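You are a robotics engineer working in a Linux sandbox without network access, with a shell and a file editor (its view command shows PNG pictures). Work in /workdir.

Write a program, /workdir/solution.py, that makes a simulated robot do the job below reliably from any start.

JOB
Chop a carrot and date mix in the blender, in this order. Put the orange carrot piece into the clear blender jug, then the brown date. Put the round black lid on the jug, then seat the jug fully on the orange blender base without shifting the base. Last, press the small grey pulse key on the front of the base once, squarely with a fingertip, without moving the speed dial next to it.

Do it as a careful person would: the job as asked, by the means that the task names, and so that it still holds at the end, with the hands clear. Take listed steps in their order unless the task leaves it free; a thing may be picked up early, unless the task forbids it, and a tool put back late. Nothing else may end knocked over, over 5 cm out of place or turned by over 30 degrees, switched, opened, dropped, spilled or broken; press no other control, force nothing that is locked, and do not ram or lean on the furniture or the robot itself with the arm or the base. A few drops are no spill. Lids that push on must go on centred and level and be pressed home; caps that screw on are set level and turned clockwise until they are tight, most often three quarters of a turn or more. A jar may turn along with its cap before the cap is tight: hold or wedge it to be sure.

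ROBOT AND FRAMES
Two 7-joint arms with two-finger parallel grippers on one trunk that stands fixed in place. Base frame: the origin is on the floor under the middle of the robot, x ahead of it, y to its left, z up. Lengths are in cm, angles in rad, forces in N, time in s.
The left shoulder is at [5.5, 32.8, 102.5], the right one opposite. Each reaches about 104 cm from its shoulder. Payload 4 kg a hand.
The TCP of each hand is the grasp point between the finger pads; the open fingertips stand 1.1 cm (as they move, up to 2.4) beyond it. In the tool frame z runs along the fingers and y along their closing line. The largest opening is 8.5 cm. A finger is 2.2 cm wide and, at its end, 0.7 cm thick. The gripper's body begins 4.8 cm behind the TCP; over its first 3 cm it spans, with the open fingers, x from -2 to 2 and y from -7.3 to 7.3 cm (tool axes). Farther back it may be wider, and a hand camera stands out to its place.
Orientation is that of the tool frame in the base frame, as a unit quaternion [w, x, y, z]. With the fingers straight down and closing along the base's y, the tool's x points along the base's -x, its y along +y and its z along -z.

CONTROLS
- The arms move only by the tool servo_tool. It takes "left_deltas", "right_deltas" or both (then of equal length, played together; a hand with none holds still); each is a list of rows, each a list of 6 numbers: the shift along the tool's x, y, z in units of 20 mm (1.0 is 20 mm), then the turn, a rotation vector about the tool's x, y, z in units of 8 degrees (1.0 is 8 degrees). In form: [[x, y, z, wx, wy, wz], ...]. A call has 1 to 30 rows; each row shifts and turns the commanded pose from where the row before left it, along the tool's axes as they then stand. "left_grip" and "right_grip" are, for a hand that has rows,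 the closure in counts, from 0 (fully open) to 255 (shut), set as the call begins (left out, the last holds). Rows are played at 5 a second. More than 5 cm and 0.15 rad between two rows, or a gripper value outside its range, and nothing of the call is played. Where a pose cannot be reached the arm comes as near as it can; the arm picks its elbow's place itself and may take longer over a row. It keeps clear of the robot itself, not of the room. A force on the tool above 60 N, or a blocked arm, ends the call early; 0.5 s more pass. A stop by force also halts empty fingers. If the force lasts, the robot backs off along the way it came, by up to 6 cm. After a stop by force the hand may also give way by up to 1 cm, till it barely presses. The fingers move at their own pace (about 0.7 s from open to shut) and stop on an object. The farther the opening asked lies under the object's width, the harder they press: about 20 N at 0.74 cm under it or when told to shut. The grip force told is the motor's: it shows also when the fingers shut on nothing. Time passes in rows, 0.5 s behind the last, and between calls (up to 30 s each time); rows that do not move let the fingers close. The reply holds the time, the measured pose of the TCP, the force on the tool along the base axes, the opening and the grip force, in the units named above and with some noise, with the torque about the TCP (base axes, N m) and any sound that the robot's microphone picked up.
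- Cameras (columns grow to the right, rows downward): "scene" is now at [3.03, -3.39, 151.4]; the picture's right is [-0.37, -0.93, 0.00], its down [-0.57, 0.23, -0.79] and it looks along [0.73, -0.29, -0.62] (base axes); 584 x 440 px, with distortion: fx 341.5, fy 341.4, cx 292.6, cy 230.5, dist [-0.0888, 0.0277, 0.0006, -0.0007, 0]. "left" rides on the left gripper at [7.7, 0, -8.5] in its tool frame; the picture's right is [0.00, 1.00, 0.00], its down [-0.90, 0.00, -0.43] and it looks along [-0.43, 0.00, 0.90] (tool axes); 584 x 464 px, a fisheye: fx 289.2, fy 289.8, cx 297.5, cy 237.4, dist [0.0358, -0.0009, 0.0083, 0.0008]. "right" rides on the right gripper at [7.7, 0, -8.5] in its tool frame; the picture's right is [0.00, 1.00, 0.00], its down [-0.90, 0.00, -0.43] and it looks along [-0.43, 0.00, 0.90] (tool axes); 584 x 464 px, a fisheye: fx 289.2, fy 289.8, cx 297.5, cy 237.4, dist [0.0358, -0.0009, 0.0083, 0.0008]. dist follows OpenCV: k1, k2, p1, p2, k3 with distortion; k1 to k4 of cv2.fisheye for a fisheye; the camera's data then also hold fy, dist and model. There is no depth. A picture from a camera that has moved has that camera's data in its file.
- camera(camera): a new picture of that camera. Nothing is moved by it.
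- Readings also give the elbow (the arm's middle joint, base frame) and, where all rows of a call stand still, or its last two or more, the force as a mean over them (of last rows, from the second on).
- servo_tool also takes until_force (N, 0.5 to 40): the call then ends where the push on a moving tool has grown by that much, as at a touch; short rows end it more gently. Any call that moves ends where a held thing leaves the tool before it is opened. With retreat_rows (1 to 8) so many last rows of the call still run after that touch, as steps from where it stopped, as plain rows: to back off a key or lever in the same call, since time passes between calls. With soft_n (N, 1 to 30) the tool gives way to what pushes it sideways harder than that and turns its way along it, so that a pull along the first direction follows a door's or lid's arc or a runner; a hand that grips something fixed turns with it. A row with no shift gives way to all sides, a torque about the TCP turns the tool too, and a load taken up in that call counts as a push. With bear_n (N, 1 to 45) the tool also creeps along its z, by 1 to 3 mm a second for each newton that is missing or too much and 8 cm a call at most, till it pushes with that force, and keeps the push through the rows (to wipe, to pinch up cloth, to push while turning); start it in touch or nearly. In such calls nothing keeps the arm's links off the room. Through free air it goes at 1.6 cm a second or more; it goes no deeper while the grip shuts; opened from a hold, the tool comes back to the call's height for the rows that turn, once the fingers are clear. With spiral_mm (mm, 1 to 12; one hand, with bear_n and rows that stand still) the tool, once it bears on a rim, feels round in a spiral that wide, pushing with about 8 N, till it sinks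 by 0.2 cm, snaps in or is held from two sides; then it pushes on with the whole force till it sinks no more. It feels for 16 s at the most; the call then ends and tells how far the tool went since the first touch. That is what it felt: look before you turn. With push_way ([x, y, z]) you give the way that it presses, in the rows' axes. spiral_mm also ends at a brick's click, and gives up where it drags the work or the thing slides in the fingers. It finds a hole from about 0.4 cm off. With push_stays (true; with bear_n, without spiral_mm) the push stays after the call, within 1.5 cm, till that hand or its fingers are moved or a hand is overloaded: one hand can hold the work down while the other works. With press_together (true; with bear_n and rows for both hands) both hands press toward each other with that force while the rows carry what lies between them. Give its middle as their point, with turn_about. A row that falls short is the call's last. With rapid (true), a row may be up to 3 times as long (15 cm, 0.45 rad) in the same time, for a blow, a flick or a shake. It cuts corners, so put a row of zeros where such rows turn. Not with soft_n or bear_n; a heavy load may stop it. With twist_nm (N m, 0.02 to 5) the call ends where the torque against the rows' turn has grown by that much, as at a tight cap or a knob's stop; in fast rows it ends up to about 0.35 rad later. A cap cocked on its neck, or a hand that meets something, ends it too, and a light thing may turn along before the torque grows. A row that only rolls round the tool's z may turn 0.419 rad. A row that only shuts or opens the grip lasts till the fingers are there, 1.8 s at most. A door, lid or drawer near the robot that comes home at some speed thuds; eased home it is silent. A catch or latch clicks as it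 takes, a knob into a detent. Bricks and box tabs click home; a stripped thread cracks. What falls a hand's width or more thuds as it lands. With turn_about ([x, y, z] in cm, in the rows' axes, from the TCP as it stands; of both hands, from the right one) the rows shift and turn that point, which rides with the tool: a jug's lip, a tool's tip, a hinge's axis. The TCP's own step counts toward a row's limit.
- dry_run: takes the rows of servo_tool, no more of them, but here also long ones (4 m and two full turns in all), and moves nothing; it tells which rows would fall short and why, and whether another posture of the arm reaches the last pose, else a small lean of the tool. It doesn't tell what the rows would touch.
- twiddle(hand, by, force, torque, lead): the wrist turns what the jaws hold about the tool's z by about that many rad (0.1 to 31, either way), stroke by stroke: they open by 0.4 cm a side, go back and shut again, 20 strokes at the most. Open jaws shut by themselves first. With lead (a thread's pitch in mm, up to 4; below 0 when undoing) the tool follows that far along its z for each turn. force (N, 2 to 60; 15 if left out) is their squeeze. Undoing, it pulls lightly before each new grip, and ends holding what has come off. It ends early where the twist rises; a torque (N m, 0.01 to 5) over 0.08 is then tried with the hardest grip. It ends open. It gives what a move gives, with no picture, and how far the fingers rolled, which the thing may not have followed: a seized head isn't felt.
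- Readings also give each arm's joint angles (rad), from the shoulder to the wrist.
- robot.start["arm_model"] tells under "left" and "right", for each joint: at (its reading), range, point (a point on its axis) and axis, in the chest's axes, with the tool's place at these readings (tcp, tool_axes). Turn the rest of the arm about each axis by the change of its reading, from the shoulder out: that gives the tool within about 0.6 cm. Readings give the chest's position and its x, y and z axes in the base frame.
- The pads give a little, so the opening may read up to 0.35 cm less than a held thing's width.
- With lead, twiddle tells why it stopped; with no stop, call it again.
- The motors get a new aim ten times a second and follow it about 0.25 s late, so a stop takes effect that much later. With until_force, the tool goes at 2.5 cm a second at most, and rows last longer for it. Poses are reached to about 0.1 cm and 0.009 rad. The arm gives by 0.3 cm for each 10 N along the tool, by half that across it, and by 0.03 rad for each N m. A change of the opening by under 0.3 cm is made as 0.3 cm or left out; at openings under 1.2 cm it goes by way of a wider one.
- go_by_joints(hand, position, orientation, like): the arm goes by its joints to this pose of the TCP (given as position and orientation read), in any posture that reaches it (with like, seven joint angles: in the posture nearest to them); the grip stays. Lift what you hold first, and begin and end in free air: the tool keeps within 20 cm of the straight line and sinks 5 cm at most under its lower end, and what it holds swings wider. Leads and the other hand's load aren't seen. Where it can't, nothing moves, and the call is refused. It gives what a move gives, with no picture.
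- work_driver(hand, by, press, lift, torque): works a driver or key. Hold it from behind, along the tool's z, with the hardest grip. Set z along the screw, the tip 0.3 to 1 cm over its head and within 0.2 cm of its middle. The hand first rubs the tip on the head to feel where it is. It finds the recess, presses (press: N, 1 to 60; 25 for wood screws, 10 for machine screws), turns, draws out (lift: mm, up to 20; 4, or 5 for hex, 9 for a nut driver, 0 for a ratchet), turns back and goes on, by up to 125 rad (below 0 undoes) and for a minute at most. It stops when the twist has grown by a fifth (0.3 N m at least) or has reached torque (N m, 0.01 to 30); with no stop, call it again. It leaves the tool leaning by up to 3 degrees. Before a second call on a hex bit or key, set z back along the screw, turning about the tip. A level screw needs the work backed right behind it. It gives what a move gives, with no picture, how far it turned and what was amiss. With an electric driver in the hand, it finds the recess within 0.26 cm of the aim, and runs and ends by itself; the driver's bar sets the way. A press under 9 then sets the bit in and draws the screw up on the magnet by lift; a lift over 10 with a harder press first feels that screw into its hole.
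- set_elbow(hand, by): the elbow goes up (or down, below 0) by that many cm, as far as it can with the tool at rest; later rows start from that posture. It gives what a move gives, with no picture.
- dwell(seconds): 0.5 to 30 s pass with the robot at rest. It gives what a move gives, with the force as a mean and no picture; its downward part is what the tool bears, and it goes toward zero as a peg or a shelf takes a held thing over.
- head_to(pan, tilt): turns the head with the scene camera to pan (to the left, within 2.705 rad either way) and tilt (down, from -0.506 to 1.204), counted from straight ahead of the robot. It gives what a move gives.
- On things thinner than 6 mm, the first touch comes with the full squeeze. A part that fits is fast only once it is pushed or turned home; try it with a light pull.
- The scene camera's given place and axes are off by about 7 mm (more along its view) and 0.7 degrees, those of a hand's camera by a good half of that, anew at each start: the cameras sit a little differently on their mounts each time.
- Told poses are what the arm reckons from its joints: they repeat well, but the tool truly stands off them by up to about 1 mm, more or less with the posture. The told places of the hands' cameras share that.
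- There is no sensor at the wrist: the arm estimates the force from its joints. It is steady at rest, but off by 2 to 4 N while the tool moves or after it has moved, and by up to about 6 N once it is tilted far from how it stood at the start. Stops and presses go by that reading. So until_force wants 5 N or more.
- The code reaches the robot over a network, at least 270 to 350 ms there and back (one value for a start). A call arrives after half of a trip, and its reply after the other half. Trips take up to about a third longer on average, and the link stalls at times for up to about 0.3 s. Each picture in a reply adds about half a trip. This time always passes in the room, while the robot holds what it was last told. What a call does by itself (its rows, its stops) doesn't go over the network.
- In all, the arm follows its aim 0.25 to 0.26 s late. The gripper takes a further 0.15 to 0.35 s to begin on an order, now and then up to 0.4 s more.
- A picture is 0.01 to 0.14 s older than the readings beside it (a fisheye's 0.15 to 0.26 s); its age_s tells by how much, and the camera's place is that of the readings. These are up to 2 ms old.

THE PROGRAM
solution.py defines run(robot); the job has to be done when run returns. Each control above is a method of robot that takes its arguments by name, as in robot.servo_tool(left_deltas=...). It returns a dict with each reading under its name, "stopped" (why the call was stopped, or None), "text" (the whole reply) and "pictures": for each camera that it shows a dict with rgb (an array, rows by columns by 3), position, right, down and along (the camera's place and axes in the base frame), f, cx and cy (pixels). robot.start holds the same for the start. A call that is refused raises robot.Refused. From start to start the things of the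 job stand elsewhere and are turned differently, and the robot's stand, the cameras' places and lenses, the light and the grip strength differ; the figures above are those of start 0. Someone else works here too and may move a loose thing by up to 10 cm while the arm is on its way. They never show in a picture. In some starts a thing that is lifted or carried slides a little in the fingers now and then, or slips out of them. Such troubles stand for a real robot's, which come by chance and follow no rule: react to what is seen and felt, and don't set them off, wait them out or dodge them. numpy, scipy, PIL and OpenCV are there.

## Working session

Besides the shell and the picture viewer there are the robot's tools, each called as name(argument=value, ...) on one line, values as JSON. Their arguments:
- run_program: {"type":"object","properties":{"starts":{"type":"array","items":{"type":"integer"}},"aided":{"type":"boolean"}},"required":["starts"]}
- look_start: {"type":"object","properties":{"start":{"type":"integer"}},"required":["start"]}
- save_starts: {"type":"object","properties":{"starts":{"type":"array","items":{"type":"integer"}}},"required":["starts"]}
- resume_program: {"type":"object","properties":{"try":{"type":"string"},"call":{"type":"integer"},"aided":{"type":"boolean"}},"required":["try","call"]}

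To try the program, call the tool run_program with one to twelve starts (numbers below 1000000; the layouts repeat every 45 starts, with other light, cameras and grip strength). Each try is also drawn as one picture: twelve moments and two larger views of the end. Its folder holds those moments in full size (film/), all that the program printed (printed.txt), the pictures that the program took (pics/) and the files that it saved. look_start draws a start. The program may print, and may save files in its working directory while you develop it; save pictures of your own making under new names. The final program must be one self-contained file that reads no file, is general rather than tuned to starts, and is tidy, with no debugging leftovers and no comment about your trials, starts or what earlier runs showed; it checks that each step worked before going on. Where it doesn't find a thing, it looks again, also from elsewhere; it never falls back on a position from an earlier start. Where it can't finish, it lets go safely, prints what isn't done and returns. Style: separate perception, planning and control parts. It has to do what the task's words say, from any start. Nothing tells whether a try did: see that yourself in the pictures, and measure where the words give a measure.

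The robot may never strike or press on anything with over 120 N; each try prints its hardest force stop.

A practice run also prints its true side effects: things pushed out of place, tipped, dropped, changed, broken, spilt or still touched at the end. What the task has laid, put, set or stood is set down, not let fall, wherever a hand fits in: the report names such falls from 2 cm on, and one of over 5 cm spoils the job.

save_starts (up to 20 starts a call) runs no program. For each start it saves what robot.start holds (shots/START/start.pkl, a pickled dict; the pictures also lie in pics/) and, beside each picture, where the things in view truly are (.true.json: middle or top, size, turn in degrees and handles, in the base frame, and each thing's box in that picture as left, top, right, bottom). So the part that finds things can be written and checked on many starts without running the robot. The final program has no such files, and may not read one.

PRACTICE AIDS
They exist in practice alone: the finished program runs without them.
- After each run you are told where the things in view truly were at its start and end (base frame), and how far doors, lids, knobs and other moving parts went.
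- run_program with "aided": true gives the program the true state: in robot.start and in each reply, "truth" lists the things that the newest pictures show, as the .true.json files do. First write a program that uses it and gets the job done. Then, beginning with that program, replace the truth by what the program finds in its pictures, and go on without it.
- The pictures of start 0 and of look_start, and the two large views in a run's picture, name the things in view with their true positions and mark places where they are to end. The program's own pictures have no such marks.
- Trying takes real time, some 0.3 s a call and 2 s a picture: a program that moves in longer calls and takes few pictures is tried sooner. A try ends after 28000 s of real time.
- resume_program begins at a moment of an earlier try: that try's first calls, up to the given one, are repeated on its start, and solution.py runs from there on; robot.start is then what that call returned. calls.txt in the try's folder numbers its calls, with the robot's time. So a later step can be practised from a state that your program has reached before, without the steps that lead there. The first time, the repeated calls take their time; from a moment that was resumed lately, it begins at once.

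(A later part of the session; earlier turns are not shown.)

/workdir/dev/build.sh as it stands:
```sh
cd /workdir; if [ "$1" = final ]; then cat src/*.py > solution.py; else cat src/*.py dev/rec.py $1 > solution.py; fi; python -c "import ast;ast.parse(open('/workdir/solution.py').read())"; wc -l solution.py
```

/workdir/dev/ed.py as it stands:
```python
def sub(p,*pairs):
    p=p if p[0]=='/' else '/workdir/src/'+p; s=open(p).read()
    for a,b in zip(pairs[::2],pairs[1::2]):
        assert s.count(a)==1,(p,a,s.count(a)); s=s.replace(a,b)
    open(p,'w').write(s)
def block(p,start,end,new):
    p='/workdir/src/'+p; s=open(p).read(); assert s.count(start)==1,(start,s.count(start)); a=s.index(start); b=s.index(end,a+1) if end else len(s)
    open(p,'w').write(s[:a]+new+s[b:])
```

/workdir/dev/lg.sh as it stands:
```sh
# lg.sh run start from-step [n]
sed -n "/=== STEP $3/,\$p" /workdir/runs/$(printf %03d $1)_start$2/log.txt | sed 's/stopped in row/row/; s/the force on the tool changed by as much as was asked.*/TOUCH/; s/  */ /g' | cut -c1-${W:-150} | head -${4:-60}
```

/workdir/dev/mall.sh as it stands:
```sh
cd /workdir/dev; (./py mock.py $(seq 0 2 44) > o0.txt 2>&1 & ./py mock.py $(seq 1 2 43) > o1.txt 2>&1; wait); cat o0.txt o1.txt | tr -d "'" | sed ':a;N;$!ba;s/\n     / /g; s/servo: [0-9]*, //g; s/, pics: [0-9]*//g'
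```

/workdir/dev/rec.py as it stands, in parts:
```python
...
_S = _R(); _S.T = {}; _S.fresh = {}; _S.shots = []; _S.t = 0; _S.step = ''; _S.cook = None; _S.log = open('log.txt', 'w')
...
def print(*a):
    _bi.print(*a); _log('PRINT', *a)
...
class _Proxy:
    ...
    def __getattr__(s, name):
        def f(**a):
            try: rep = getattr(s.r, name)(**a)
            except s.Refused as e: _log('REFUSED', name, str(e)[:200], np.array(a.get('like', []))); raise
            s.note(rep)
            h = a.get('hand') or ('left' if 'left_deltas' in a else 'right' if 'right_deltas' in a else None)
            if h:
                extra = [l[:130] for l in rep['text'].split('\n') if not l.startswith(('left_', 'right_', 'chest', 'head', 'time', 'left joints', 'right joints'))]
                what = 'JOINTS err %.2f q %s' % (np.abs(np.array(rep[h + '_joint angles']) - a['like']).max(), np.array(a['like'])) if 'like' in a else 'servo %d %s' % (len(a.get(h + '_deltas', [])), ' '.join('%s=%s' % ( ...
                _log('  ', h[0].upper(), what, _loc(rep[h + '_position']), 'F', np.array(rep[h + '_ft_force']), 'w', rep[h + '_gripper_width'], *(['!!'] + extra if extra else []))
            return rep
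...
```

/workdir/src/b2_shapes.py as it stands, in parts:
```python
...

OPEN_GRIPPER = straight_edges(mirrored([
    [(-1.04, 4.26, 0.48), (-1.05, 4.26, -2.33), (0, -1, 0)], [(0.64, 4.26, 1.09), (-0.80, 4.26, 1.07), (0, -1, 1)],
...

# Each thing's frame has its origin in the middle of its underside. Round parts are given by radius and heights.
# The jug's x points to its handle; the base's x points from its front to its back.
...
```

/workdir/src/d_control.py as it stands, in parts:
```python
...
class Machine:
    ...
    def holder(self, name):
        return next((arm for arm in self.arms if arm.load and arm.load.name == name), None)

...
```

```bash
cd /workdir/dev && cat > /tmp/e4.py <<'EOF'
import re
p='/workdir/src/b2_shapes.py'; s=open(p).read(); a=s.index('OPEN_GRIPPER'); b=s.index('# Each thing')
def f(m):
    x,y,z=map(float,m.groups()); return '(%.2f, %.2f, %.2f)'%(x-.056-.0021*z,y,z-.04+.0021*x)
s=s[:a]+re.sub(r'\((-?\d\.\d\d), (-?\d\.\d\d), (-?\d\.\d\d)\)',f,s[a:b])+s[b:]; open(p,'w').write(s); print(s[a:b])
from ed import *
sub('/workdir/dev/rec.py',"'F', np.array(rep[h + '_ft_force']),","'F', np.array(rep[h + '_ft_force']), *(['T', np.array(rep[h + '_ft_torque'])] if _S.cook.machine.holder('jug') else []),",
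 "'left joints', 'right joints'))]","'left joints', 'right joints', 'stops so far'))]")
EOF
./py /tmp/e4.py; cat mock_more.py; sh mall.sh
```

```text
OPEN_GRIPPER = straight_edges(mirrored([
    [(-1.10, 4.26, 0.44), (-1.10, 4.26, -2.37), (0, -1, 0)], [(0.58, 4.26, 1.05), (-0.86, 4.26, 1.03), (0, -1, 1)],
    [(1.08, 4.45, 0.67), (1.08, 4.84, 0.71), (0, 0, 1)], [(1.21, 7.29, -4.80), (1.21, 7.02, -6.90), (0, 1, 0)],
    [(0.83, 3.15, -4.67), (0.83, 2.33, -5.63), (0, -1, 1)], [(1.71, 3.82, -5.77), (1.70, 2.88, -6.86), (0, 1, -1)],
    [(1.03, 0.76, -4.92), (1.03, 1.51, -4.91), (0, 0, 1)], [(1.04, 0.14, -5.09), (1.04, 0.63, -4.95), (0, 0, 1)],
    [(0.82, 1.76, -5.11), (0.83, 2.17, -5.38), (0, 1, 1)], [(0.70, 5.59, -0.17), (0.71, 5.59, -1.87), (0, 1, 0)]]), 0.2)


FV.fisheye=False
def view(self,c,pic,arms,*a): v=FV(c,arms); v.first=pic is not None; return v
Eyes.view=view
Mock.camera=lambda s,camera:(s.n.__setitem__('pics',s.n['pics']+1),{'pictures':{camera:None},'text':''})[1]
lib.find_in_jug=lambda *a,**k: True
lib.find_lid_on_jug=lambda v,jug:(M.T['jug'],M.T['jug']@LID_ON_JUG)
lib.find_jug_on_base=lambda v,jug,base:(base,jug)
_st=Mock.servo_tool
def st2(s,**a):
    r=_st(s,**a)
    if a.get('until_force')==12: r['stopped']='changed by as much as was asked'
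    return r
Mock.servo_tool=st2
0 3 Done. lrlrrrr {joints: 10} t 260 cpu 12 gap (2.0, right, 4, pulse) [1.2, 2.8, 0.5, 0.7, 1.9, 0.3]
2 48 Done. lllllll {joints: 7} t 214 cpu 12 gap (0.9, left, 2, date) [1.7, 1.7, 0.7, 0.8, 1.3, 0.1]
4 7 Done. lrrrrrr {joints: 9} t 224 cpu 17 gap (2.0, right, 4, pulse) [2.0, 1.9, 0.7, 1.2, 1.8, 0.2]
6 47 Done. lllllrr {joints: 2} t 219 cpu 9 gap (1.3, left, 2, carrot) [1.3, 0.4, 0.5, 0.8, 1.8, 0.1]
8 6 Done. lrrrrrr {joints: 12} t 234 cpu 16 gap (2.0, right, 4, pulse) [1.6, 1.8, 0.7, 1.3, 1.8, 0.2]
10 1 Done. lrrrrrr {joints: 7} t 222 cpu 12 gap (2.0, right, 4, pulse) [1.3, 3.1, 0.7, 1.3, 1.8, 0.3]
12 1 Done. lrrrrrr {joints: 2} t 242 cpu 10 gap (3.2, right, 5, put_lid_on) [1.3, 0.4, 0.6, 0.6, 1.7, 0.2]
14 6 Done. lrrrrrr {joints: 6} t 218 cpu 12 gap (2.0, right, 4, pulse) [1.7, 2.3, 0.7, 0.9, 1.9, 0.3]
16 -6 Done. lrrrrrr {joints: 7} t 248 cpu 14 gap (2.0, right, 4, pulse) [1.6, 0.5, 0.7, 0.8, 1.8, 0.3]
18 2 Done. lrrrrrr {joints: 9} t 249 cpu 13 gap (2.0, right, 4, pulse) [1.3, 1.6, 0.5, 0.6, 1.8, 0.2]
20 6 Done. lrrrrrr {joints: 6} t 224 cpu 13 gap (2.0, right, 4, pulse) [1.5, 1.2, 0.7, 1.3, 1.8, 0.3]
22 0 Done. lrrrrrr {joints: 2} t 243 cpu 9 gap (3.2, right, 5, put_lid_on) [1.3, 0.3, 0.8, 0.7, 1.5, 0.2]
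24 2 Done. lrrrrrr {joints: 7} t 222 cpu 11 gap (2.0, right, 4, pulse) [1.2, 0.8, 0.6, 1.4, 1.8, 0.2]
26 -41 Done. lrrrrrr {joints: 8} t 252 cpu 16 gap (1.3, right, 2, carrot) [1.2, 1.6, 0.5, 0.8, 1.5, 0.2]
28 -4 Done. lrrrrrr {joints: 4} t 248 cpu 13 gap (2.9, right, 2, seat_jug) [1.3, 1.4, 0.5, 0.7, 1.7, 0.2]
30 1 Done. lrrrrrr {joints: 9} t 220 cpu 16 gap (2.0, right, 4, pulse) [2.1, 2.5, 0.9, 0.9, 1.8, 0.3]
32 47 Done. lllllrr {joints: 6} t 225 cpu 14 gap (2.4, right, 8, pulse) [1.6, 0.9, 0.9, 1.2, 2.0, 0.1]
34 -5 Done. lrrrrrr {joints: 9} t 247 cpu 12 gap (2.0, right, 4, pulse) [1.3, 1.6, 0.6, 0.6, 1.8, 0.3]
36 49 Done. lllllll {joints: 4} t 216 cpu 9 gap (3.6, left, 8, stand_back) [1.6, 0.7, 0.6, 0.9, 1.7, 0.1]
38 -3 Done. lrrrrrr {joints: 4} t 251 cpu 12 gap (2.5, right, 2, seat_jug) [1.5, 0.8, 0.7, 0.8, 1.4, 0.2]
40 -3 Done. lrrrrrr {joints: 7} t 253 cpu 11 gap (2.0, right, 4, pulse) [1.3, 0.8, 0.6, 0.8, 1.8, 0.3]
42 -42 Done. lrrrrrr {joints: 8} t 259 cpu 18 gap (2.0, right, 4, pulse) [1.5, 0.9, 0.6, 1.0, 1.8, 0.3]
44 3 Done. lrrrrrr {joints: 7} t 235 cpu 10 gap (3.2, right, 5, put_lid_on) [1.3, 1.6, 4.6, 0.9, 1.8, 0.2]
1 -5 Done. lrrrrrr {joints: 5} t 247 cpu 12 gap (2.0, right, 4, pulse) [1.3, 1.0, 0.6, 0.7, 1.9, 0.2]
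3 -4 Done. lrrrrrr {joints: 2} t 237 cpu 10 gap (3.1, right, 5, put_lid_on) [1.3, 0.6, 0.6, 0.7, 1.6, 0.3]
5 -1 Done. lrrrrrr {joints: 4} t 252 cpu 16 gap (3.1, right, 14, date) [1.5, 1.3, 0.9, 0.6, 1.9, 0.2]
7 2 Done. lrrrrrr {joints: 10} t 236 cpu 15 gap (2.0, right, 4, pulse) [1.7, 1.8, 0.6, 1.3, 1.8, 0.2]
9 1 Done. lrrrrrr {joints: 9} t 261 cpu 14 gap (2.6, right, 2, carrot) [1.4, 1.6, 0.6, 0.7, 1.4, 0.3]
11 -5 Done. lrrrrrr {joints: 2} t 247 cpu 10 gap (3.1, right, 5, put_lid_on) [1.3, 0.7, 0.9, 0.7, 1.8, 0.2]
13 2 Done. lrrrrrr {joints: 6} t 248 cpu 12 gap (2.0, right, 4, pulse) [1.3, 0.8, 0.6, 0.6, 1.9, 0.3]
15 40 Done. llllrrr {joints: 3} t 217 cpu 10 gap (1.3, left, 2, carrot) [1.5, 1.3, 0.6, 0.7, 1.4, 0.1]
17 -3 Done. lrrrrrr {joints: 2} t 232 cpu 10 gap (2.7, right, 2, seat_jug) [1.3, 0.2, 0.6, 0.7, 1.6, 0.2]
19 -2 Done. lrrrrrr {joints: 8} t 260 cpu 16 gap (1.4, right, 14, date) [1.3, 2.7, 0.9, 0.7, 1.5, 0.2]
21 0 Done. lrrrrrr {joints: 6} t 245 cpu 13 gap (2.1, right, 14, date) [1.3, 2.0, 0.7, 0.6, 1.7, 0.2]
23 -3 Done. lrrrrrr {joints: 5} t 246 cpu 12 gap (2.0, right, 4, pulse) [1.3, 0.9, 0.7, 0.7, 1.8, 0.2]
25 4 Done. lrrrrrr {joints: 4} t 217 cpu 11 gap (3.6, right, 8, stand_back) [1.2, 1.6, 0.6, 1.0, 1.7, 0.2]
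27 42 Done. llllrrr {joints: 5} t 222 cpu 11 gap (1.3, left, 2, carrot) [1.4, 1.6, 0.5, 0.7, 1.4, 0.1]
29 5 Done. lrrrrrr {joints: 5} t 225 cpu 12 gap (2.0, right, 4, pulse) [1.8, 0.9, 0.7, 0.7, 1.9, 0.2]
31 7 Done. lrrrrrr {joints: 4} t 216 cpu 12 gap (2.0, right, 4, pulse) [1.3, 2.6, 1.0, 0.7, 1.8, 0.3]
33 7 Done. lrrrrrr {joints: 8} t 220 cpu 10 gap (2.0, right, 4, pulse) [1.4, 1.5, 3.2, 0.7, 1.8, 0.1]
35 52 Done. lllllll {joints: 6} t 225 cpu 8 gap (1.3, left, 2, carrot) [1.4, 0.7, 0.7, 0.9, 1.3, 0.1]
37 0 Done. lrrrrrr {joints: 8} t 248 cpu 14 gap (2.8, right, 14, date) [1.3, 1.6, 0.7, 0.6, 2.0, 0.2]
39 4 Done. lrrrrrr {joints: 6} t 224 cpu 16 gap (1.8, right, 14, date) [2.0, 2.3, 0.7, 0.9, 1.9, 0.2]
41 -6 Done. lrrrrrr {joints: 9} t 255 cpu 13 gap (2.0, right, 4, pulse) [1.6, 1.7, 0.6, 0.8, 1.8, 0.2]
43 2 Done. lrlrrrr {joints: 8} t 239 cpu 11 gap (2.6, left, 14, date) [1.3, 3.1, 0.6, 1.0, 1.9, 0.3]
```

```bash
cd /workdir && sh dev/build.sh && cat > dev/sum.py <<'EOF'
# sum.py run : troubles + notable events per start
import sys,glob,re
for d in sorted(glob.glob('/workdir/runs/%03d_start*'%int(sys.argv[1])),key=lambda d:int(d.split('start')[1])):
    try: L=open(d+'/log.txt').read().split('\n')
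    except OSError: continue
    steps=[l.split()[0] for l in L if '=== STEP' in l]
    print(d.split('_')[-1],'steps@',' '.join(steps),'lowerings',sum('servo 16 force=12' in l and ' T ' in l for l in L),'refused',sum('REFUSED' in l for l in L),'noplan',sum('NOPLAN' in l for l in L))
    for l in L:
        if 'PRINT Tr' in l or 'leant' in l or 'blocked' in l or 'limit' in l or 'left the tool' in l or 'SITS False' in l or 'reach' in l or ('JOINTS err' in l and float(l.split('err')[1].split()[0])>.3): print('   ',re.sub(r'  +',' ',l)[:190])
EOF
```

```text
2111 solution.py
```

run_program(starts=[0,1,4,6,15,26], aided=true)

```text
start 0: the program ran to its end; ended at 253 s after 90 calls; force stops 0; side effects: table spoon was pushed out of place; picture: runs/022_start0/film.png
truly, at the start (base frame, cm): carrot piece middle [54.5, 10.1, 86.3], turned -177.0 degrees; blender jar middle [57.6, -38.1, 97.5], turned 138.0 degrees; date middle [72.9, 16.2, 85.8], turned 74.0 degrees; blender lid middle [58.1, -14.4, 87.5], turned -177.0 degrees; blender jar mouth top [59.2, -36.4, 109.9], turned 138.0 degrees; blender drive top [79.2, -56.4, 101.5], turned -87.0 degrees; blender beater middle [59.2, -36.4, 88.0], turned to -0.0 degrees (shut 0.0, open 360.0); faceted water tumbler middle [64.2, 48.7, 93.8], turned -177.0 degrees; faceted water tumbler middle [73.0, 43.9, 93.8], turned -177.0 degrees; juicer switch middle [72.9, -31.9, 91.5], turned to -0.0 degrees (shut 0.0, open 44.0); faceted water tumbler middle [65.9, 58.5, 93.8], turned -177.0 degrees; 10 litre water bottle middle [29.6, -75.9, 108.0], turned -177.0 degrees; 20 litre water bottle middle [8.0, -65.9, 111.0], turned -177.0 degrees
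truly, at the end (base frame, cm): carrot piece middle [62.8, -41.8, 88.5], turned -14.0 degrees; blender jar middle [63.7, -43.4, 97.5], turned 140.0 degrees; date middle [67.4, -42.0, 87.8], turned 72.0 degrees; blender lid middle [56.7, -12.2, 87.6], turned -178.0 degrees; steel table spoon middle [71.0, 1.2, 94.1], turned 3.0 degrees; steel table spoon middle [74.9, -3.6, 94.1], turned 75.0 degrees; steel table spoon middle [76.0, 2.3, 92.1], turned -69.0 degrees; cutlery basket middle [76.3, 1.5, 91.5], turned -177.0 degrees; juicer switch middle [72.9, -31.9, 91.5], turned to -0.0 degrees (shut 0.0, open 44.0); centrifugal juicer middle [78.2, -23.1, 102.9], turned -87.0 degrees; steel table spoon middle [80.6, -1.3, 94.0], turned 147.0 degrees; blender beater middle [65.2, -41.6, 88.0], turned to -69.3 degrees (shut 0.0, open 360.0); steel table spoon middle [80.4, 4.7, 94.0], turned -141.0 degrees; faceted water tumbler middle [64.2, 48.7, 93.8], turned -177.0 degrees; faceted water tumbler middle [73.0, 43.9, 93.8], turned -177.0 degrees; centrifugal juicer cord middle [93.8, -14.1, 93.5]
truly, parts that move: blender beater turns from 0 (shut) to 360 (open) degrees: -0 at the start, -70.2 to -0 on the way, -69.3 at the end; juicer switch turns from 0 (shut) to 44 (open) degrees: -0 at the start, -0 to -0 on the way, -0 at the end; blender pulse key slides from 0 (shut) to 4 (open) mm: -0 at the start, -0 to -0 on the way, -0 at the end; blender speed dial turns from 0 (shut) to 100 (open) degrees: 0 at the start, 0 to 0 on the way, 0 at the end; tin low cupboard door turns from 0 (shut) to 100 (open) degrees: 0 at the start, 0 to 0 on the way, 0 at the end
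Trouble: neither arm finds room for it.
Trouble: neither arm finds room for it.
Trouble: neither arm finds room for it.
Trouble: neither arm finds room for it.
Trouble: neither arm finds room for it.
Not done: put the lid on; seat the jug on the base; press the pulse key; take the hand away.
t 252 real 572 cpu 28 pics 20

start 1: the program ran to its end; ended at 310 s after 113 calls; force stops 0; side effects: none; picture: runs/022_start1/film.png
truly, at the start (base frame, cm): carrot piece middle [61.1, -1.4, 86.3], turned 175.0 degrees; blender jar middle [57.4, -49.5, 97.5], turned 130.0 degrees; date middle [66.8, 8.9, 85.8], turned 158.0 degrees; blender lid middle [60.0, -18.9, 87.5], turned 83.0 degrees; blender pulse key middle [65.3, -73.7, 96.4], slid to -0.0 (shut 0.0, open 0.4); blender speed dial middle [65.2, -67.5, 95.7], turned to 0.0 degrees (shut 0.0, open 100.0); blender beater middle [59.1, -48.1, 88.0], turned to -0.0 degrees (shut 0.0, open 360.0); faceted water tumbler middle [76.2, 35.4, 93.8], turned 175.0 degrees; juicer switch middle [73.4, -45.5, 91.5], turned to -0.0 degrees (shut 0.0, open 44.0)
truly, at the end (base frame, cm): carrot piece middle [77.9, -71.9, 105.0], turned 145.0 degrees; blender jar middle [73.5, -71.1, 114.0], turned 107.0 degrees; blender lid middle [75.7, -70.3, 127.8], turned 51.0 degrees; blender jar mouth top [75.6, -70.5, 126.5], turned 107.0 degrees; blender pulse key middle [65.3, -73.7, 96.4], slid to -0.0 (shut 0.0, open 0.4); blender speed dial middle [65.2, -67.5, 95.7], turned to 0.0 degrees (shut 0.0, open 100.0); blender middle [76.0, -70.7, 93.9], turned -95.0 degrees; blender beater middle [75.6, -70.5, 104.5], turned to -34.1 degrees (shut 0.0, open 360.0); small pail middle [67.2, -91.0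, 103.0], turned 175.0 degrees; milk powder tin middle [67.2, -91.0, 90.7], turned -135.0 degrees; juicer switch middle [73.4, -45.5, 91.5], turned to -0.0 degrees (shut 0.0, open 44.0); 10 litre water bottle middle [24.2, -83.0, 108.0], turned 175.0 degrees; blue-rimmed plate middle [50.1, -106.8, 94.6], turned -166.0 degrees; plate stand middle [49.8, -105.9, 95.1], turned -165.0 degrees; round platter middle [50.7, -108.9, 97.4], turned -165.0 degrees; blender cord middle [91.3, -80.7, 88.9]
truly, parts that move: blender pulse key slides from 0 (shut) to 4 (open) mm: -0 at the start, -0 to -0 on the way, -0 at the end; blender speed dial turns from 0 (shut) to 100 (open) degrees: 0 at the start, 0 to 0 on the way, 0 at the end; blender beater turns from 0 (shut) to 360 (open) degrees: -0 at the start, -34.1 to -0 on the way, -34.1 at the end; juicer switch turns from 0 (shut) to 44 (open) degrees: -0 at the start, -0 to -0 on the way, -0 at the end
Trouble: the base is not where it was.
Trouble: the base is not where it was.
Trouble: the base is not where it was.
Not done: press the pulse key; take the hand away.
t 309 real 695 cpu 32 pics 37

start 4: the program ran to its end; ended at 588 s after 215 calls; force stops 0; side effects: none; picture: runs/022_start4/film.png
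truly, at the start (base frame, cm): carrot piece middle [59.0, 8.8, 86.3], turned -173.0 degrees; blender jar middle [65.5, -39.0, 97.5], turned 142.0 degrees; date middle [70.2, 11.2, 85.8], turned -158.0 degrees; blender lid middle [64.3, -15.4, 87.5], turned -173.0 degrees; blender jar mouth top [66.9, -37.2, 109.9], turned 142.0 degrees; blender drive top [88.3, -55.8, 101.5], turned -83.0 degrees; blender speed dial middle [77.0, -55.0, 95.7], turned to 0.0 degrees (shut 0.0, open 100.0); faceted water tumbler middle [65.8, 47.9, 93.8], turned -173.0 degrees; blender beater middle [66.9, -37.2, 88.0], turned to -0.0 degrees (shut 0.0, open 360.0); 20 litre water bottle middle [18.0, -70.3, 111.0], turned -173.0 degrees; faceted water tumbler middle [66.9, 57.9, 93.8], turned -173.0 degrees; faceted water tumbler middle [75.0, 43.9, 93.8], turned -173.0 degrees
truly, at the end (base frame, cm): carrot piece middle [86.1, -53.9, 105.0], turned -35.0 degrees; blender jar middle [87.0, -57.6, 114.0], turned 145.0 degrees; blender lid middle [88.4, -55.8, 127.8], turned 120.0 degrees; blender drive top [88.3, -55.8, 101.5], turned -83.0 degrees; blender pulse key middle [78.3, -61.0, 96.4], slid to -0.0 (shut 0.0, open 0.4); blender speed dial middle [77.0, -55.0, 95.7], turned to 0.0 degrees (shut 0.0, open 100.0); blender beater middle [88.3, -55.7, 104.5], turned to -63.8 degrees (shut 0.0, open 360.0); small pail middle [83.8, -77.5, 103.0], turned -173.0 degrees; faceted water tumbler middle [65.8, 47.9, 93.8], turned -173.0 degrees; 10 litre water bottle middle [40.2, -78.7, 108.0], turned -173.0 degrees; blender middle [88.2, -55.8, 93.9], turned -83.0 degrees; juicer switch middle [80.3, -31.7, 91.5], turned to -0.0 degrees (shut 0.0, open 44.0); faceted water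 tumbler middle [75.0, 43.9, 93.8], turned -173.0 degrees; milk powder tin middle [83.8, -77.5, 90.7], turned -123.0 degrees
truly, parts that move: blender speed dial turns from 0 (shut) to 100 (open) degrees: 0 at the start, 0 to 0 on the way, 0 at the end; blender beater turns from 0 (shut) to 360 (open) degrees: -0 at the start, -66.6 to -0 on the way, -63.8 at the end; tin low cupboard door turns from 0 (shut) to 100 (open) degrees: 0 at the start, 0 to 0 on the way, 0 at the end; juicer switch turns from 0 (shut) to 44 (open) degrees: -0 at the start, -0 to -0 on the way, -0 at the end; blender pulse key slides from 0 (shut) to 4 (open) mm: -0 at the start, -0 to 3.1 on the way, -0 at the end
Trouble: the lid is not home.
Trouble: the lid is not home.
Trouble: the lid is not home.
Done.
t 588 real 1408 cpu 45 pics 64

start 6: the program ran to its end; ended at 403 s after 147 calls; force stops 1, the hardest at 143 N; side effects: pink pail tipped; blender lid on the floor; pink pail was pushed out of place; blender lid was dropped, not set down; picture: runs/022_start6/film.png
truly, at the start (base frame, cm): carrot piece middle [32.3, 48.1, 86.3], turned -133.0 degrees; blender jar middle [68.0, 15.5, 97.5], turned -178.0 degrees; date middle [30.4, 54.5, 85.8], turned 67.0 degrees; blender lid middle [51.9, 32.9, 87.5], turned -133.0 degrees; blender jar mouth top [67.9, 17.8, 109.9], turned -178.0 degrees; blender drive top [96.2, 17.2, 101.5], turned -43.0 degrees; blender speed dial middle [87.0, 10.6, 95.7], turned to 0.0 degrees (shut 0.0, open 100.0); 20 litre water bottle middle [51.5, -38.9, 111.0], turned -133.0 degrees; dish liquid bottle middle [35.5, -47.2, 102.9], turned -103.0 degrees; steel table spoon middle [50.3, 53.1, 94.1], turned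 47.0 degrees; steel table spoon middle [49.3, 59.2, 94.1], turned -25.0 degrees; cutlery basket middle [54.0, 57.0, 91.5], turned -133.0 degrees; steel table spoon middle [59.1, 58.0, 94.0], turned -169.0 degrees; steel table spoon middle [54.7, 62.1, 94.0], turned -97.0 degrees; 10 litre water bottle middle [73.9, -31.2, 108.0], turned -133.0 degrees; centrifugal juicer middle [72.5, 40.6, 102.9], turned -43.0 degrees
truly, at the end (base frame, cm): carrot piece middle [88.4, 34.0, 87.7], turned -140.0 degrees; blender jar middle [26.9, 7.3, 6.7], turned 48.0 degrees; date middle [88.9, 30.5, 85.5], turned 6.0 degrees; blender jar mouth top [34.7, -2.7, 7.3], turned 48.0 degrees; blender drive top [99.7, 15.1, 101.5], turned -40.0 degrees; blender speed dial middle [90.8, 8.0, 95.7], turned to 0.0 degrees (shut 0.0, open 100.0); steel table spoon middle [50.3, 53.1, 94.1], turned 47.0 degrees; steel table spoon middle [49.3, 59.2, 94.1], turned -25.0 degrees; cutlery basket middle [54.0, 57.0, 91.5], turned -133.0 degrees; steel table spoon middle [56.6, 52.4, 94.1], turned 119.0 degrees; steel table spoon middle [54.7, 62.1, 94.0], turned -97.0 degrees; steel table spoon middle [59.1, 58.0, 94.0], turned -169.0 degrees; 20 litre water bottle middle [51.5, -38.9, 111.0], turned -133.0 degrees; faceted water tumbler middle [22.2, 85.3, 93.8], turned -133.0 degrees; faceted water tumbler middle [12.6, 82.6, 93.8], turned -133.0 degrees; centrifugal juicer middle [72.5, 40.6, 102.9], turned -43.0 degrees
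truly, parts that move: blender speed dial turns from 0 (shut) to 100 (open) degrees: 0 at the start, 0 to 0 on the way, 0 at the end; tin low cupboard door turns from 0 (shut) to 100 (open) degrees: 0 at the start, 0 to 0 on the way, 0 at the end; blender beater turns from 0 (shut) to 360 (open) degrees: -0 at the start, -30.7 to 45 on the way, 43.1 at the end; juicer switch turns from 0 (shut) to 44 (open) degrees: -0 at the start, -0 to -0 on the way, -0 at the end; blender pulse key slides from 0 (shut) to 4 (open) mm: -0 at the start, -0 to -0 on the way, -0 at the end
Trouble: the left arm met something.
Trouble: the left arm was stopped on its way.
Trouble: the base was not found.
Trouble: the jug was not found.
Not done: seat the jug on the base; press the pulse key; take the hand away.
t 400 real 993 cpu 60 pics 54

start 15: the program ran to its end; ended at 464 s after 168 calls; force stops 0; side effects: none; picture: runs/022_start15/film.png
truly, at the start (base frame, cm): carrot piece middle [37.7, 43.7, 86.3], turned -140.0 degrees; blender jar middle [69.5, 7.4, 97.5], turned 175.0 degrees; date middle [51.7, 39.6, 85.8], turned -104.0 degrees; blender lid middle [55.4, 26.4, 87.5], turned -140.0 degrees; blender jar mouth top [69.7, 9.7, 109.9], turned 175.0 degrees; blender drive top [97.8, 6.0, 101.5], turned -50.0 degrees; blender pulse key middle [92.4, -3.9, 96.4], slid to -0.0 (shut 0.0, open 0.4); blender speed dial middle [87.9, 0.4, 95.7], turned to 0.0 degrees (shut 0.0, open 100.0); 20 litre water bottle middle [47.2, -44.9, 111.0], turned -140.0 degrees; steel table spoon middle [56.1, 46.7, 94.1], turned 40.0 degrees; 10 litre water bottle middle [70.3, -39.7, 108.0], turned -140.0 degrees; steel table spoon middle [55.7, 52.9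, 94.1], turned -32.0 degrees; steel table spoon middle [62.2, 45.3, 94.1], turned 112.0 degrees; dish liquid bottle middle [30.3, -51.4, 102.9], turned -110.0 degrees; cutlery basket middle [60.2, 50.2, 91.5], turned -140.0 degrees; steel table spoon middle [65.3, 50.6, 94.0], turned -176.0 degrees
truly, at the end (base frame, cm): carrot piece middle [94.8, 7.0, 106.4], turned 76.0 degrees; blender jar middle [97.4, 4.0, 114.0], turned 166.0 degrees; date middle [100.9, 7.7, 104.1], turned 88.0 degrees; blender lid middle [97.9, 6.1, 127.8], turned -130.0 degrees; blender jar mouth top [98.0, 6.2, 126.5], turned 166.0 degrees; blender drive top [97.8, 6.0, 101.5], turned -50.0 degrees; blender pulse key middle [92.4, -3.9, 96.4], slid to -0.0 (shut 0.0, open 0.4); blender speed dial middle [87.9, 0.4, 95.7], turned to 0.0 degrees (shut 0.0, open 100.0); juicer switch middle [77.9, 21.7, 91.5], turned to -0.0 degrees (shut 0.0, open 44.0); blender beater middle [98.0, 6.2, 104.5], turned to 107.5 degrees (shut 0.0, open 360.0); blender middle [97.7, 5.9, 93.9], turned -50.0 degrees; steel table spoon middle [56.1, 46.7, 94.1], turned 40.0 degrees; steel table spoon middle [62.2, 45.3, 94.1], turned 112.0 degrees; centrifugal juicer middle [76.7, 31.8, 102.9], turned -50.0 degrees; 10 litre water bottle middle [70.3, -39.7, 108.0], turned -140.0 degrees; steel table spoon middle [65.3, 50.6, 94.0], turned -176.0 degrees
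truly, parts that move: blender pulse key slides from 0 (shut) to 4 (open) mm: -0 at the start, -0 to -0 on the way, -0 at the end; blender speed dial turns from 0 (shut) to 100 (open) degrees: 0 at the start, 0 to 0 on the way, 0 at the end; tin low cupboard door turns from 0 (shut) to 100 (open) degrees: 0 at the start, 0 to 0 on the way, 0 at the end; juicer switch turns from 0 (shut) to 44 (open) degrees: -0 at the start, -0 to -0 on the way, -0 at the end; blender beater turns from 0 (shut) to 360 (open) degrees: -0 at the start, -0 to 107.5 on the way, 107.5 at the end; jar low cupboard door turns from 0 (shut) to 100 (open) degrees: -0 at the start, -0 to -0 on the way, -0 at the end; first sink cupboard door turns from 0 (shut) to 100 (open) degrees: 0 at the start, 0 to 0 on the way, 0 at the end; purifier store gauge needle turns from 0 (shut) to 240 (open) degrees: 180 at the start, 180 to 180 on the way, 180 at the end
Trouble: the right arm met something.
Trouble: the jug does not hang on the fingers.
Trouble: the right arm met something.
Trouble: the right arm met something.
Not done: seat the jug on the base; press the pulse key; take the hand away.
t 464 real 1096 cpu 39 pics 44

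start 26: the program ran to its end; ended at 332 s after 123 calls; force stops 0; side effects: none; picture: runs/022_start26/film.png
truly, at the start (base frame, cm): carrot piece middle [51.1, -37.5, 86.3], turned 139.0 degrees; blender jar middle [20.1, -74.5, 97.5], turned 94.0 degrees; date middle [58.2, -43.9, 85.8], turned -136.0 degrees; blender lid middle [36.8, -57.7, 87.5], turned 139.0 degrees; blender jar mouth top [22.4, -74.3, 109.9], turned 94.0 degrees; blender drive top [23.0, -102.6, 101.5], turned -131.0 degrees; blender speed dial middle [16.0, -93.7, 95.7], turned to 0.0 degrees (shut 0.0, open 100.0); steel table spoon middle [56.9, -55.3, 94.1], turned -41.0 degrees; steel table spoon middle [63.0, -53.9, 94.1], turned -113.0 degrees; steel table spoon middle [56.5, -61.5, 94.1], turned 31.0 degrees; steel table spoon middle [66.1, -59.2, 94.0], turned 175.0 degrees; cutlery basket middle [61.0, -58.8, 91.5], turned 139.0 degrees; steel table spoon middle [62.1, -63.8, 94.0], turned 103.0 degrees; faceted water tumbler middle [87.8, -25.8, 93.8], turned 139.0 degrees; faceted water tumbler middle [84.7, -16.3, 93.8], turned 139.0 degrees
truly, at the end (base frame, cm): carrot piece middle [20.6, -103.7, 105.0], turned -143.0 degrees; blender jar middle [20.7, -101.3, 114.0], turned 67.0 degrees; date middle [24.3, -104.7, 104.2], turned 147.0 degrees; blender lid middle [22.7, -102.2, 127.8], turned 108.0 degrees; blender drive top [23.0, -102.6, 101.5], turned -131.0 degrees; blender pulse key middle [12.5, -98.8, 96.4], slid to -0.0 (shut 0.0, open 0.4); blender speed dial middle [16.0, -93.7, 95.7], turned to 0.0 degrees (shut 0.0, open 100.0); blender beater middle [22.8, -102.1, 104.5], turned to 2011.0 degrees (shut 0.0, open 360.0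); blender middle [22.9, -102.6, 93.9], turned -131.0 degrees; juicer switch middle [35.5, -80.6, 91.5], turned to -0.0 degrees (shut 0.0, open 44.0); 10 litre water bottle middle [-26.3, -82.5, 108.0], turned 139.0 degrees; small pail middle [4.0, -113.9, 103.0], turned 139.0 degrees; centrifugal juicer middle [45.3, -77.9, 102.9], turned -131.0 degrees
truly, parts that move: blender speed dial turns from 0 (shut) to 100 (open) degrees: 0 at the start, 0 to 0 on the way, 0 at the end; tin low cupboard door turns from 0 (shut) to 100 (open) degrees: 0 at the start, 0 to 0 on the way, 0 at the end; juicer switch turns from 0 (shut) to 44 (open) degrees: -0 at the start, -0 to -0 on the way, -0 at the end; blender beater turns from 0 (shut) to 360 (open) degrees: -0 at the start, -74.3 to 2011 on the way, 2011 at the end; blender pulse key slides from 0 (shut) to 4 (open) mm: -0 at the start, -0 to 2.6 on the way, -0 at the end
Done.
t 331 real 829 cpu 29 pics 32
```

```bash
cd /workdir; python dev/sum.py 22; W=170 sh dev/lg.sh 22 6 seat_jug 62
```

```text
start0 steps@ 0 16 60 111 lowerings 0 refused 0 noplan 1
     131 PRINT Trouble: neither arm finds room for it.
     164 PRINT Trouble: neither arm finds room for it.
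     189 PRINT Trouble: neither arm finds room for it.
     216 PRINT Trouble: neither arm finds room for it.
     241 PRINT Trouble: neither arm finds room for it.
start1 steps@ 0 11 52 90 147 269 lowerings 1 refused 0 noplan 0
     286 PRINT Trouble: the base is not where it was.
     297 PRINT Trouble: the base is not where it was.
     307 PRINT Trouble: the base is not where it was.
start4 steps@ 0 6 62 119 393 536 577 lowerings 7 refused 0 noplan 0
     191 SITS False [-0.54 2.03 0.44] tilt 2.1 [('blender lid', [67.0, -37.2, 111.3], 0), ('blender drive', [88.3, -55.8, 101.5], None)]
     191 PRINT Trouble: the lid is not home.
     260 SITS False [-2.94 0.67 0.24] tilt 3.3 [('blender lid', [67.0, -37.2, 111.3], 0), ('blender drive', [88.3, -55.8, 101.5], None)]
     260 PRINT Trouble: the lid is not home.
     330 SITS False [-3.08 0.61 0.21] tilt 3.2 [('blender lid', [66.9, -37.3, 111.3], 0), ('blender drive', [88.3, -55.8, 101.5], None)]
     330 PRINT Trouble: the lid is not home.
start6 steps@ 0 6 46 92 142 lowerings 0 refused 0 noplan 0
     201 L servo 3 [-4.2 -6.7 32.6] F [-0.5 -0.3 -2.9] T [-0.15 -0.12 0.13] w 8.48 !! stopped in row 3 (left hand): the arm was blocked (hand on something outside); the commanded pose is now the
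     201 PRINT Trouble: the left arm met something.
     250 L JOINTS err 0.07 q [ 0.28 0.76 0.07 0.71 0.14 0.97 -0.29] [-5.2 8.1 35.2] F [-3.8 -2.6 4.2] w 8.57 !! stopped (left hand): the force on the tool passed its limit at 143 N (the readings
     250 PRINT Trouble: the left arm was stopped on its way.
     280 PRINT Trouble: the base was not found.
     401 PRINT Trouble: the jug was not found.
start15 steps@ 0 5 44 83 139 lowerings 0 refused 0 noplan 0
     195 R servo 6 [-3.9 -6.1 34.1] F [-1.7 0.5 -2. ] T [ 0.17 0.35 -0.03] w 8.44 !! stopped in row 6 (right hand): the arm was blocked (hand on something outside); the commanded pose is now the
     195 PRINT Trouble: the right arm met something.
     271 PRINT Trouble: the jug does not hang on the fingers.
     345 R servo 6 [-5.4 -7. 34.2] F [-1.7 1.1 -3.2] T [ 0.04 0.01 -0.06] w 8.48 !! stopped in row 6 (right hand): the arm was blocked (hand on something outside); the commanded pose is now the 
     345 PRINT Trouble: the right arm met something.
     445 R servo 5 [-3.4 -7.1 32.6] F [-0.6 0. -4.3] T [ 0.13 -0.08 -0.14] w 8.48 !! stopped in row 5 (right hand): the arm was blocked (hand on something outside); the commanded pose is now the
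     445 PRINT Trouble: the right arm met something.
start26 steps@ 0 6 46 97 152 287 325 lowerings 3 refused 0 noplan 0
 142 === STEP seat_jug
 142 plan R cost 0.82 (0.12) lead None route 3 yaw -17 pitch 39 [ 0.52 0.97 0.08 0.5 -0.12 0.79 0.06]
 146 R JOINTS err 0.04 q [ 0.45 0.23 -0.01 1.57 0.01 1.51 2.54] [-65.6 19.3 20.9] F [ 3.3 -0.7 -1.5] w 8.51
 153 R JOINTS err 0.02 q [ 0.44 0.78 0.2 0.58 -0.08 0.81 0.25] [-21.4 -7.1 36.8] F [ 0.1 -2.6 -1.8] w 8.51
 155 R JOINTS err 0.01 q [ 0.52 0.97 0.08 0.5 -0.12 0.79 0.06] [-12.7 3.9 25.3] F [ 2.2 -1.6 1.8] w 8.51
 155 plan R cost 0.16 (0.12) lead 1 route None yaw -17 pitch 39 [ 0.52 0.97 0.08 0.5 -0.11 0.79 0.06]
 156 R servo 2 [-12.7 3.9 25.4] F [ 0.7 -2.4 -0.2] w 8.51
 156 PIC 22 right eye [-14.7 4.3 36.8]
 156 see 22 r base s0.62 n153 err [-0.14 0.04 -0.07] -0deg
 156 plan R cost 0.46 (0.30) lead 1 route None yaw -21 pitch 59 [ 0.53 -0.01 0.11 1.12 -0.01 1.51 0.02]
 162 R servo 19 [-58.3 14.6 46.8] F [ 0.8 -1.3 -1.6] w 8.51
 165 L servo 7 _grip=255 [-35.4 38.4 32.6] F [ 2. -1.8 0.1] w 0.0
 165 plan L cost 0.27 (0.15) lead 1 route None yaw -41 pitch 12 [ 0.47 0.55 -0.61 2.17 2.01 1.39 -0.86]
 170 L servo 16 [-33.4 22.9 20.5] F [1.2 0.3 0.8] w 0.0
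 170 PIC 23 left eye [-45. 23.3 21.6]
 170 see 23 l base s0.94 n131 err [ 0.52 0.4 -0.02] 1deg
 170 see 23 l jug s0.62 n155 err [-0.02 0.16 0.06] 1deg
 173 L servo 7 [-28.8 18.7 15.8] F [0.2 0.8 0.6] w 0.0
 173 PIC 24 left eye [-40.5 18.8 14.6]
 173 see 24 l base s0.93 n110 err [0.03 0.19 0.1 ] -0deg
 173 see 24 l jug s0.57 n150 err [-0.07 0.16 0.04] 1deg
 177 L servo 13 force=8.0 [-24.9 15.5 15.9] F [-0.4 0.1 2. ] w 0.0
 180 L servo 7 _grip=45 [-24.9 15.5 15.9] F [-0.4 0.1 2. ] w 6.97
 182 L servo 4 force=8.0 [-24. 14.5 16.1] F [-2.4 0. 1.1] w 6.97
 184 L servo 7 _grip=0 [-23.9 14.5 16.1] F [-1.1 0.2 1.1] w 8.43
 184 PIC 25 left eye [-35.6 14.7 14.8]
 184 HELD 25 find_hooked_jug s0.76 n77 err [-0.18 0.26 0.08] 2deg
 189 L servo 14 [-23.8 14.6 18.1] F [-0.6 0.2 -6.5] T [-0.46 -0.22 -0.25] w 8.48
 189 PIC 26 left eye [-35.5 14.6 16.5]
 189 HELD 26 find_hooked_jug s0.79 n77 err [-0.24 0.34 0.15] 0deg tilt 0.9/1
 189 PIC 27 left eye [-35.5 14.6 16.5]
 189 see 27 l base s0.96 n97 err [0.07 0.16 0.12] -0deg
 197 L servo 30 [-10.7 -2.3 37. ] F [-1.3 2.3 -4.8] T [-0.56 0.15 -0.24] w 8.48
 199 L servo 6 [-4.5 -6.2 35.5] F [-0.5 2.9 -4.4] T [-0.47 0.08 -0.29] w 8.48
 201 L servo 3 [-4.2 -6.7 32.6] F [-0.5 -0.3 -2.9] T [-0.15 -0.12 0.13] w 8.48 !! row 3 (left hand): the arm was blocked (hand on something outside); the commanded pose i
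 201 PRINT Trouble: the left arm met something.
 201 plan L cost 0.38 (0.15) lead 3 route None yaw -40 pitch -2 [ 0.47 0.86 -0.32 1.85 2.38 1.44 -0.92]
 205 L servo 16 [-24. 11.7 19.1] F [0.8 0.5 1.3] T [-0.12 0. -0.07] w 8.51
 206 L servo 2 [-23.9 11.5 19. ] F [-0.6 1. -0.1] T [-0.15 -0.23 -0.21] w 8.51
 210 L servo 14 force=13.6 [-23.8 11.5 15.9] F [1.1 0.8 2.9] T [-0.09 0.32 0.04] w 8.51
 212 L servo 7 [-24. 11.5 15.8] F [-1.1 1. 1.2] w 8.51
 214 L servo 7 _grip=75 [-24. 11.5 15.8] F [0.1 0.9 0.2] w 6.05
 216 L servo 4 [-25. 12.4 15.8] F [ 0.4 -0.1 0.6] w 6.05
 219 L servo 7 _grip=210 [-25. 12.4 15.8] F [ 0.4 -0.1 0.6] w 1.51
 221 L servo 5 [-29.2 16.1 15.6] F [0.9 0.4 1.3] w 1.51
 221 plan L cost 1.34 (0.21) lead None route 3 yaw -46 pitch 48 [ 0.36 0.9 0.58 0.4 2.77 -1.18 -0.14]
 225 L JOINTS err 0.01 q [ 0.71 0.66 -0.43 2.06 2.51 1.35 -1.05] [-49.8 10.4 24.1] F [-0.7 0.2 0.5] w 1.51
 232 L JOINTS err 0.06 q [ 0.43 0.64 0.42 0.85 2.56 -0.38 -0.45] [-9.1 0.9 47.3] F [-0.1 0.8 -1.4] w 1.51
 235 L JOINTS err 0.03 q [ 0.36 0.9 0.58 0.4 2.77 -1.18 -0.14] [-6.3 6.6 29.8] F [ 1.5 -1.3 2.6] w 1.51 !! heard: thud, thud
 235 plan L cost 0.78 (0.21) lead 1 route None yaw -46 pitch 48 [ 0.37 0.9 0.61 0.4 2.74 -1.18 -0.13]
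 236 L servo 2 [-6.2 6.7 29.5] F [ 3. -1.4 0.8] w 1.51 !! heard: thud
 240 L servo 7 _grip=0 [-6.2 6.7 29.6] F [ 2.3 -2.4 0.5] w 8.51
 240 PIC 28 left eye [-14.2 15.2 31.3]
 240 see 28 l base none
 240 plan L cost 0.79 (0.12) lead None route 2 yaw -46 pitch 48 [ 0.28 0.76 0.07 0.71 0.14 0.97 -0.29]
 247 L JOINTS err 0.01 q [ 0.4 0.75 0.35 0.54 1.19 0.03 -0.14] [-8.6 -0.8 67. ] F [-1.1 0.9 1.3] w 8.51
 250 L JOINTS err 0.07 q [ 0.28 0.76 0.07 0.71 0.14 0.97 -0.29] [-5.2 8.1 35.2] F [-3.8 -2.6 4.2] w 8.57 !! stopped (left hand): the force on the tool passed its limit at
 250 PRINT Trouble: the left arm was stopped on its way.
 250 plan L cost 1.31 (0.21) lead None route 2 yaw -46 pitch 48 [ 0.24 0.89 -0.04 0.38 0.22 1.17 2.87]
 256 L JOINTS err 0.03 q [0.2 0.78 0.02 0.54 0.32 0.99 0.86] [ 0.6 11.1 35.7] F [ 0.6 -0.3 -0.3] w 8.51
 262 L JOINTS err 0.03 q [ 0.24 0.89 -0.04 0.38 0.22 1.17 2.87] [-6.2 6.6 29.7] F [ 1.6 0.8 -0.1] w 8.51
 262 plan L cost 0.67 (0.21) lead 1 route None yaw -46 pitch 48 [ 0.24 0.9 -0.08 0.38 0.25 1.17 2.87]
```

```bash
cd /workdir && ls runs/022_start6; grep -n -B1 -A1 -E " (19[5-9]|20[0-2])(\.[0-9])? ?s" runs/022_start6/calls.txt | cut -c1-250 | head -12; W=170 sh dev/lg.sh 22 15 seat_jug 44 | grep -v "see\|PIC"
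```

```text
calls.txt
film
film.png
log.txt
pics
printed.txt
shots.pkl
solution.py
72-72 189.7 s camera
73:73 196.7 s servo_tool
74:74 198.8 s servo_tool
75:75 200.7 s servo_tool
76-76 204.8 s servo_tool
 139 === STEP seat_jug
 139 plan R cost 0.31 (0.17) lead 3 route None yaw -10 pitch 38 [ 0.38 0.85 0.15 0.75 -0.41 0.7 0.39]
 147 R servo 26 [-13. 2.4 25.2] F [-0.4 0.2 -0.1] w 8.52
 152 R servo 7 _grip=255 [-12.9 2.3 25.3] F [-0.3 0.2 0.5] w 0.0
 152 plan R cost 0.66 (0.00) lead None route 3 yaw -42 pitch -2 [ 1.05 0.82 -0.05 2.02 -1.11 -1.51 -1.39]
 156 R JOINTS err 0.02 q [ 0.31 0.63 0.26 1.15 -0.81 -0.1 -0.36] [-23.8 -18. 42.4] F [-0.3 0.2 -0.3] w 0.0
 161 R JOINTS err 0.00 q [ 0.84 0.64 0.14 1.86 -1.14 -1.22 -0.87] [-34.3 6. 26.8] F [-0.9 0.3 -0.8] w 0.0
 163 R JOINTS err 0.01 q [ 1.05 0.82 -0.05 2.02 -1.11 -1.51 -1.39] [-34.9 24.6 17.5] F [-0.5 -0.2 0.1] w 0.0
 163 plan R cost 0.00 (0.00) lead 1 route None yaw -42 pitch -2 [ 1.06 0.82 -0.04 2.02 -1.11 -1.5 -1.39]
 164 R servo 2 [-34.9 24.6 17.5] F [-1.1 -0.2 -0.2] w 0.0
 168 R servo 7 [-28.8 19. 15.9] F [-2. 0.1 -0.3] w 0.0
 172 R servo 12 force=8.0 [-25. 15.2 15.9] F [-0.9 0.3 0.5] w 0.0
 175 R servo 7 _grip=45 [-25. 15.3 15.9] F [-1. 0.3 0.6] w 7.0
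 176 R servo 4 force=8.0 [-24.1 14.4 16.1] F [-0.8 -0.3 0.4] w 7.0
 179 R servo 7 _grip=0 [-24.1 14.4 16. ] F [-1.7 1. -2.8] w 8.4
 179 HELD 23 find_hooked_jug s0.73 n80 err [-0.04 0.16 0.02] 2deg
 184 R servo 15 [-24. 14.4 18.1] F [-0.2 0.3 -6.6] T [-0.13 0.11 -0.26] w 8.44
 184 HELD 24 find_hooked_jug s0.76 n77 err [ 0.01 0.16 -0.01] 1deg tilt 0.7/0
 192 R servo 30 [-10.5 -2.2 37.1] F [-1.6 1. -5.4] T [-0.29 0.11 -0.08] w 8.44
 195 R servo 6 [-3.9 -6.1 34.1] F [-1.7 0.5 -2. ] T [ 0.17 0.35 -0.03] w 8.44 !! row 6 (right hand): the arm was blocked (hand on something outside); the commanded pose i
 195 PRINT Trouble: the right arm met something.
 195 plan R cost 0.25 (0.15) lead 3 route None yaw -41 pitch -1 [ 0.8 0.84 0.07 1.82 -0.83 -1.22 -1.41]
 199 R servo 18 [-25.6 12.4 19. ] F [-2.5 0.2 -6.9] T [-0.18 -0.02 0. ] w 8.44
 203 R servo 14 force=13.6 [-25.7 12.5 16. ] F [-0.3 -0.6 -3.2] T [-0.01 0.14 0.14] w 8.44
 205 R servo 7 [-25.8 12.5 16.1] F [ 0.1 0.2 -0.8] w 8.48
 208 R servo 7 _grip=75 [-25.8 12.5 16. ] F [-0.6 0.4 0.7] w 6.08
 210 R servo 4 [-26.9 13.4 16. ] F [-1.4 0.3 0.3] w 6.08
 212 R servo 7 _grip=210 [-26.9 13.4 16. ] F [-1.4 0.3 0.2] w 1.48
 214 R servo 5 [-30.9 17. 15.8] F [-1.1 -0.1 0. ] w 1.48
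 214 plan R cost 0.83 (0.17) lead None route 3 yaw -10 pitch 39 [ 0.36 0.84 0.08 0.76 -0.33 0.69 0.36]
 217 R JOINTS err 0.00 q [ 0.96 1.03 -0.07 2.16 -0.92 -1.26 -1.34] [-38.8 24. -3.7] F [-0.6 0.8 -0.6] w 1.48
 222 R JOINTS err 0.02 q [ 0.23 -0.26 -0.01 2.23 -0.47 -1.26 0.12] [-67.6 2. 66.5] F [-2. -0.7 -0.3] w 1.48
```

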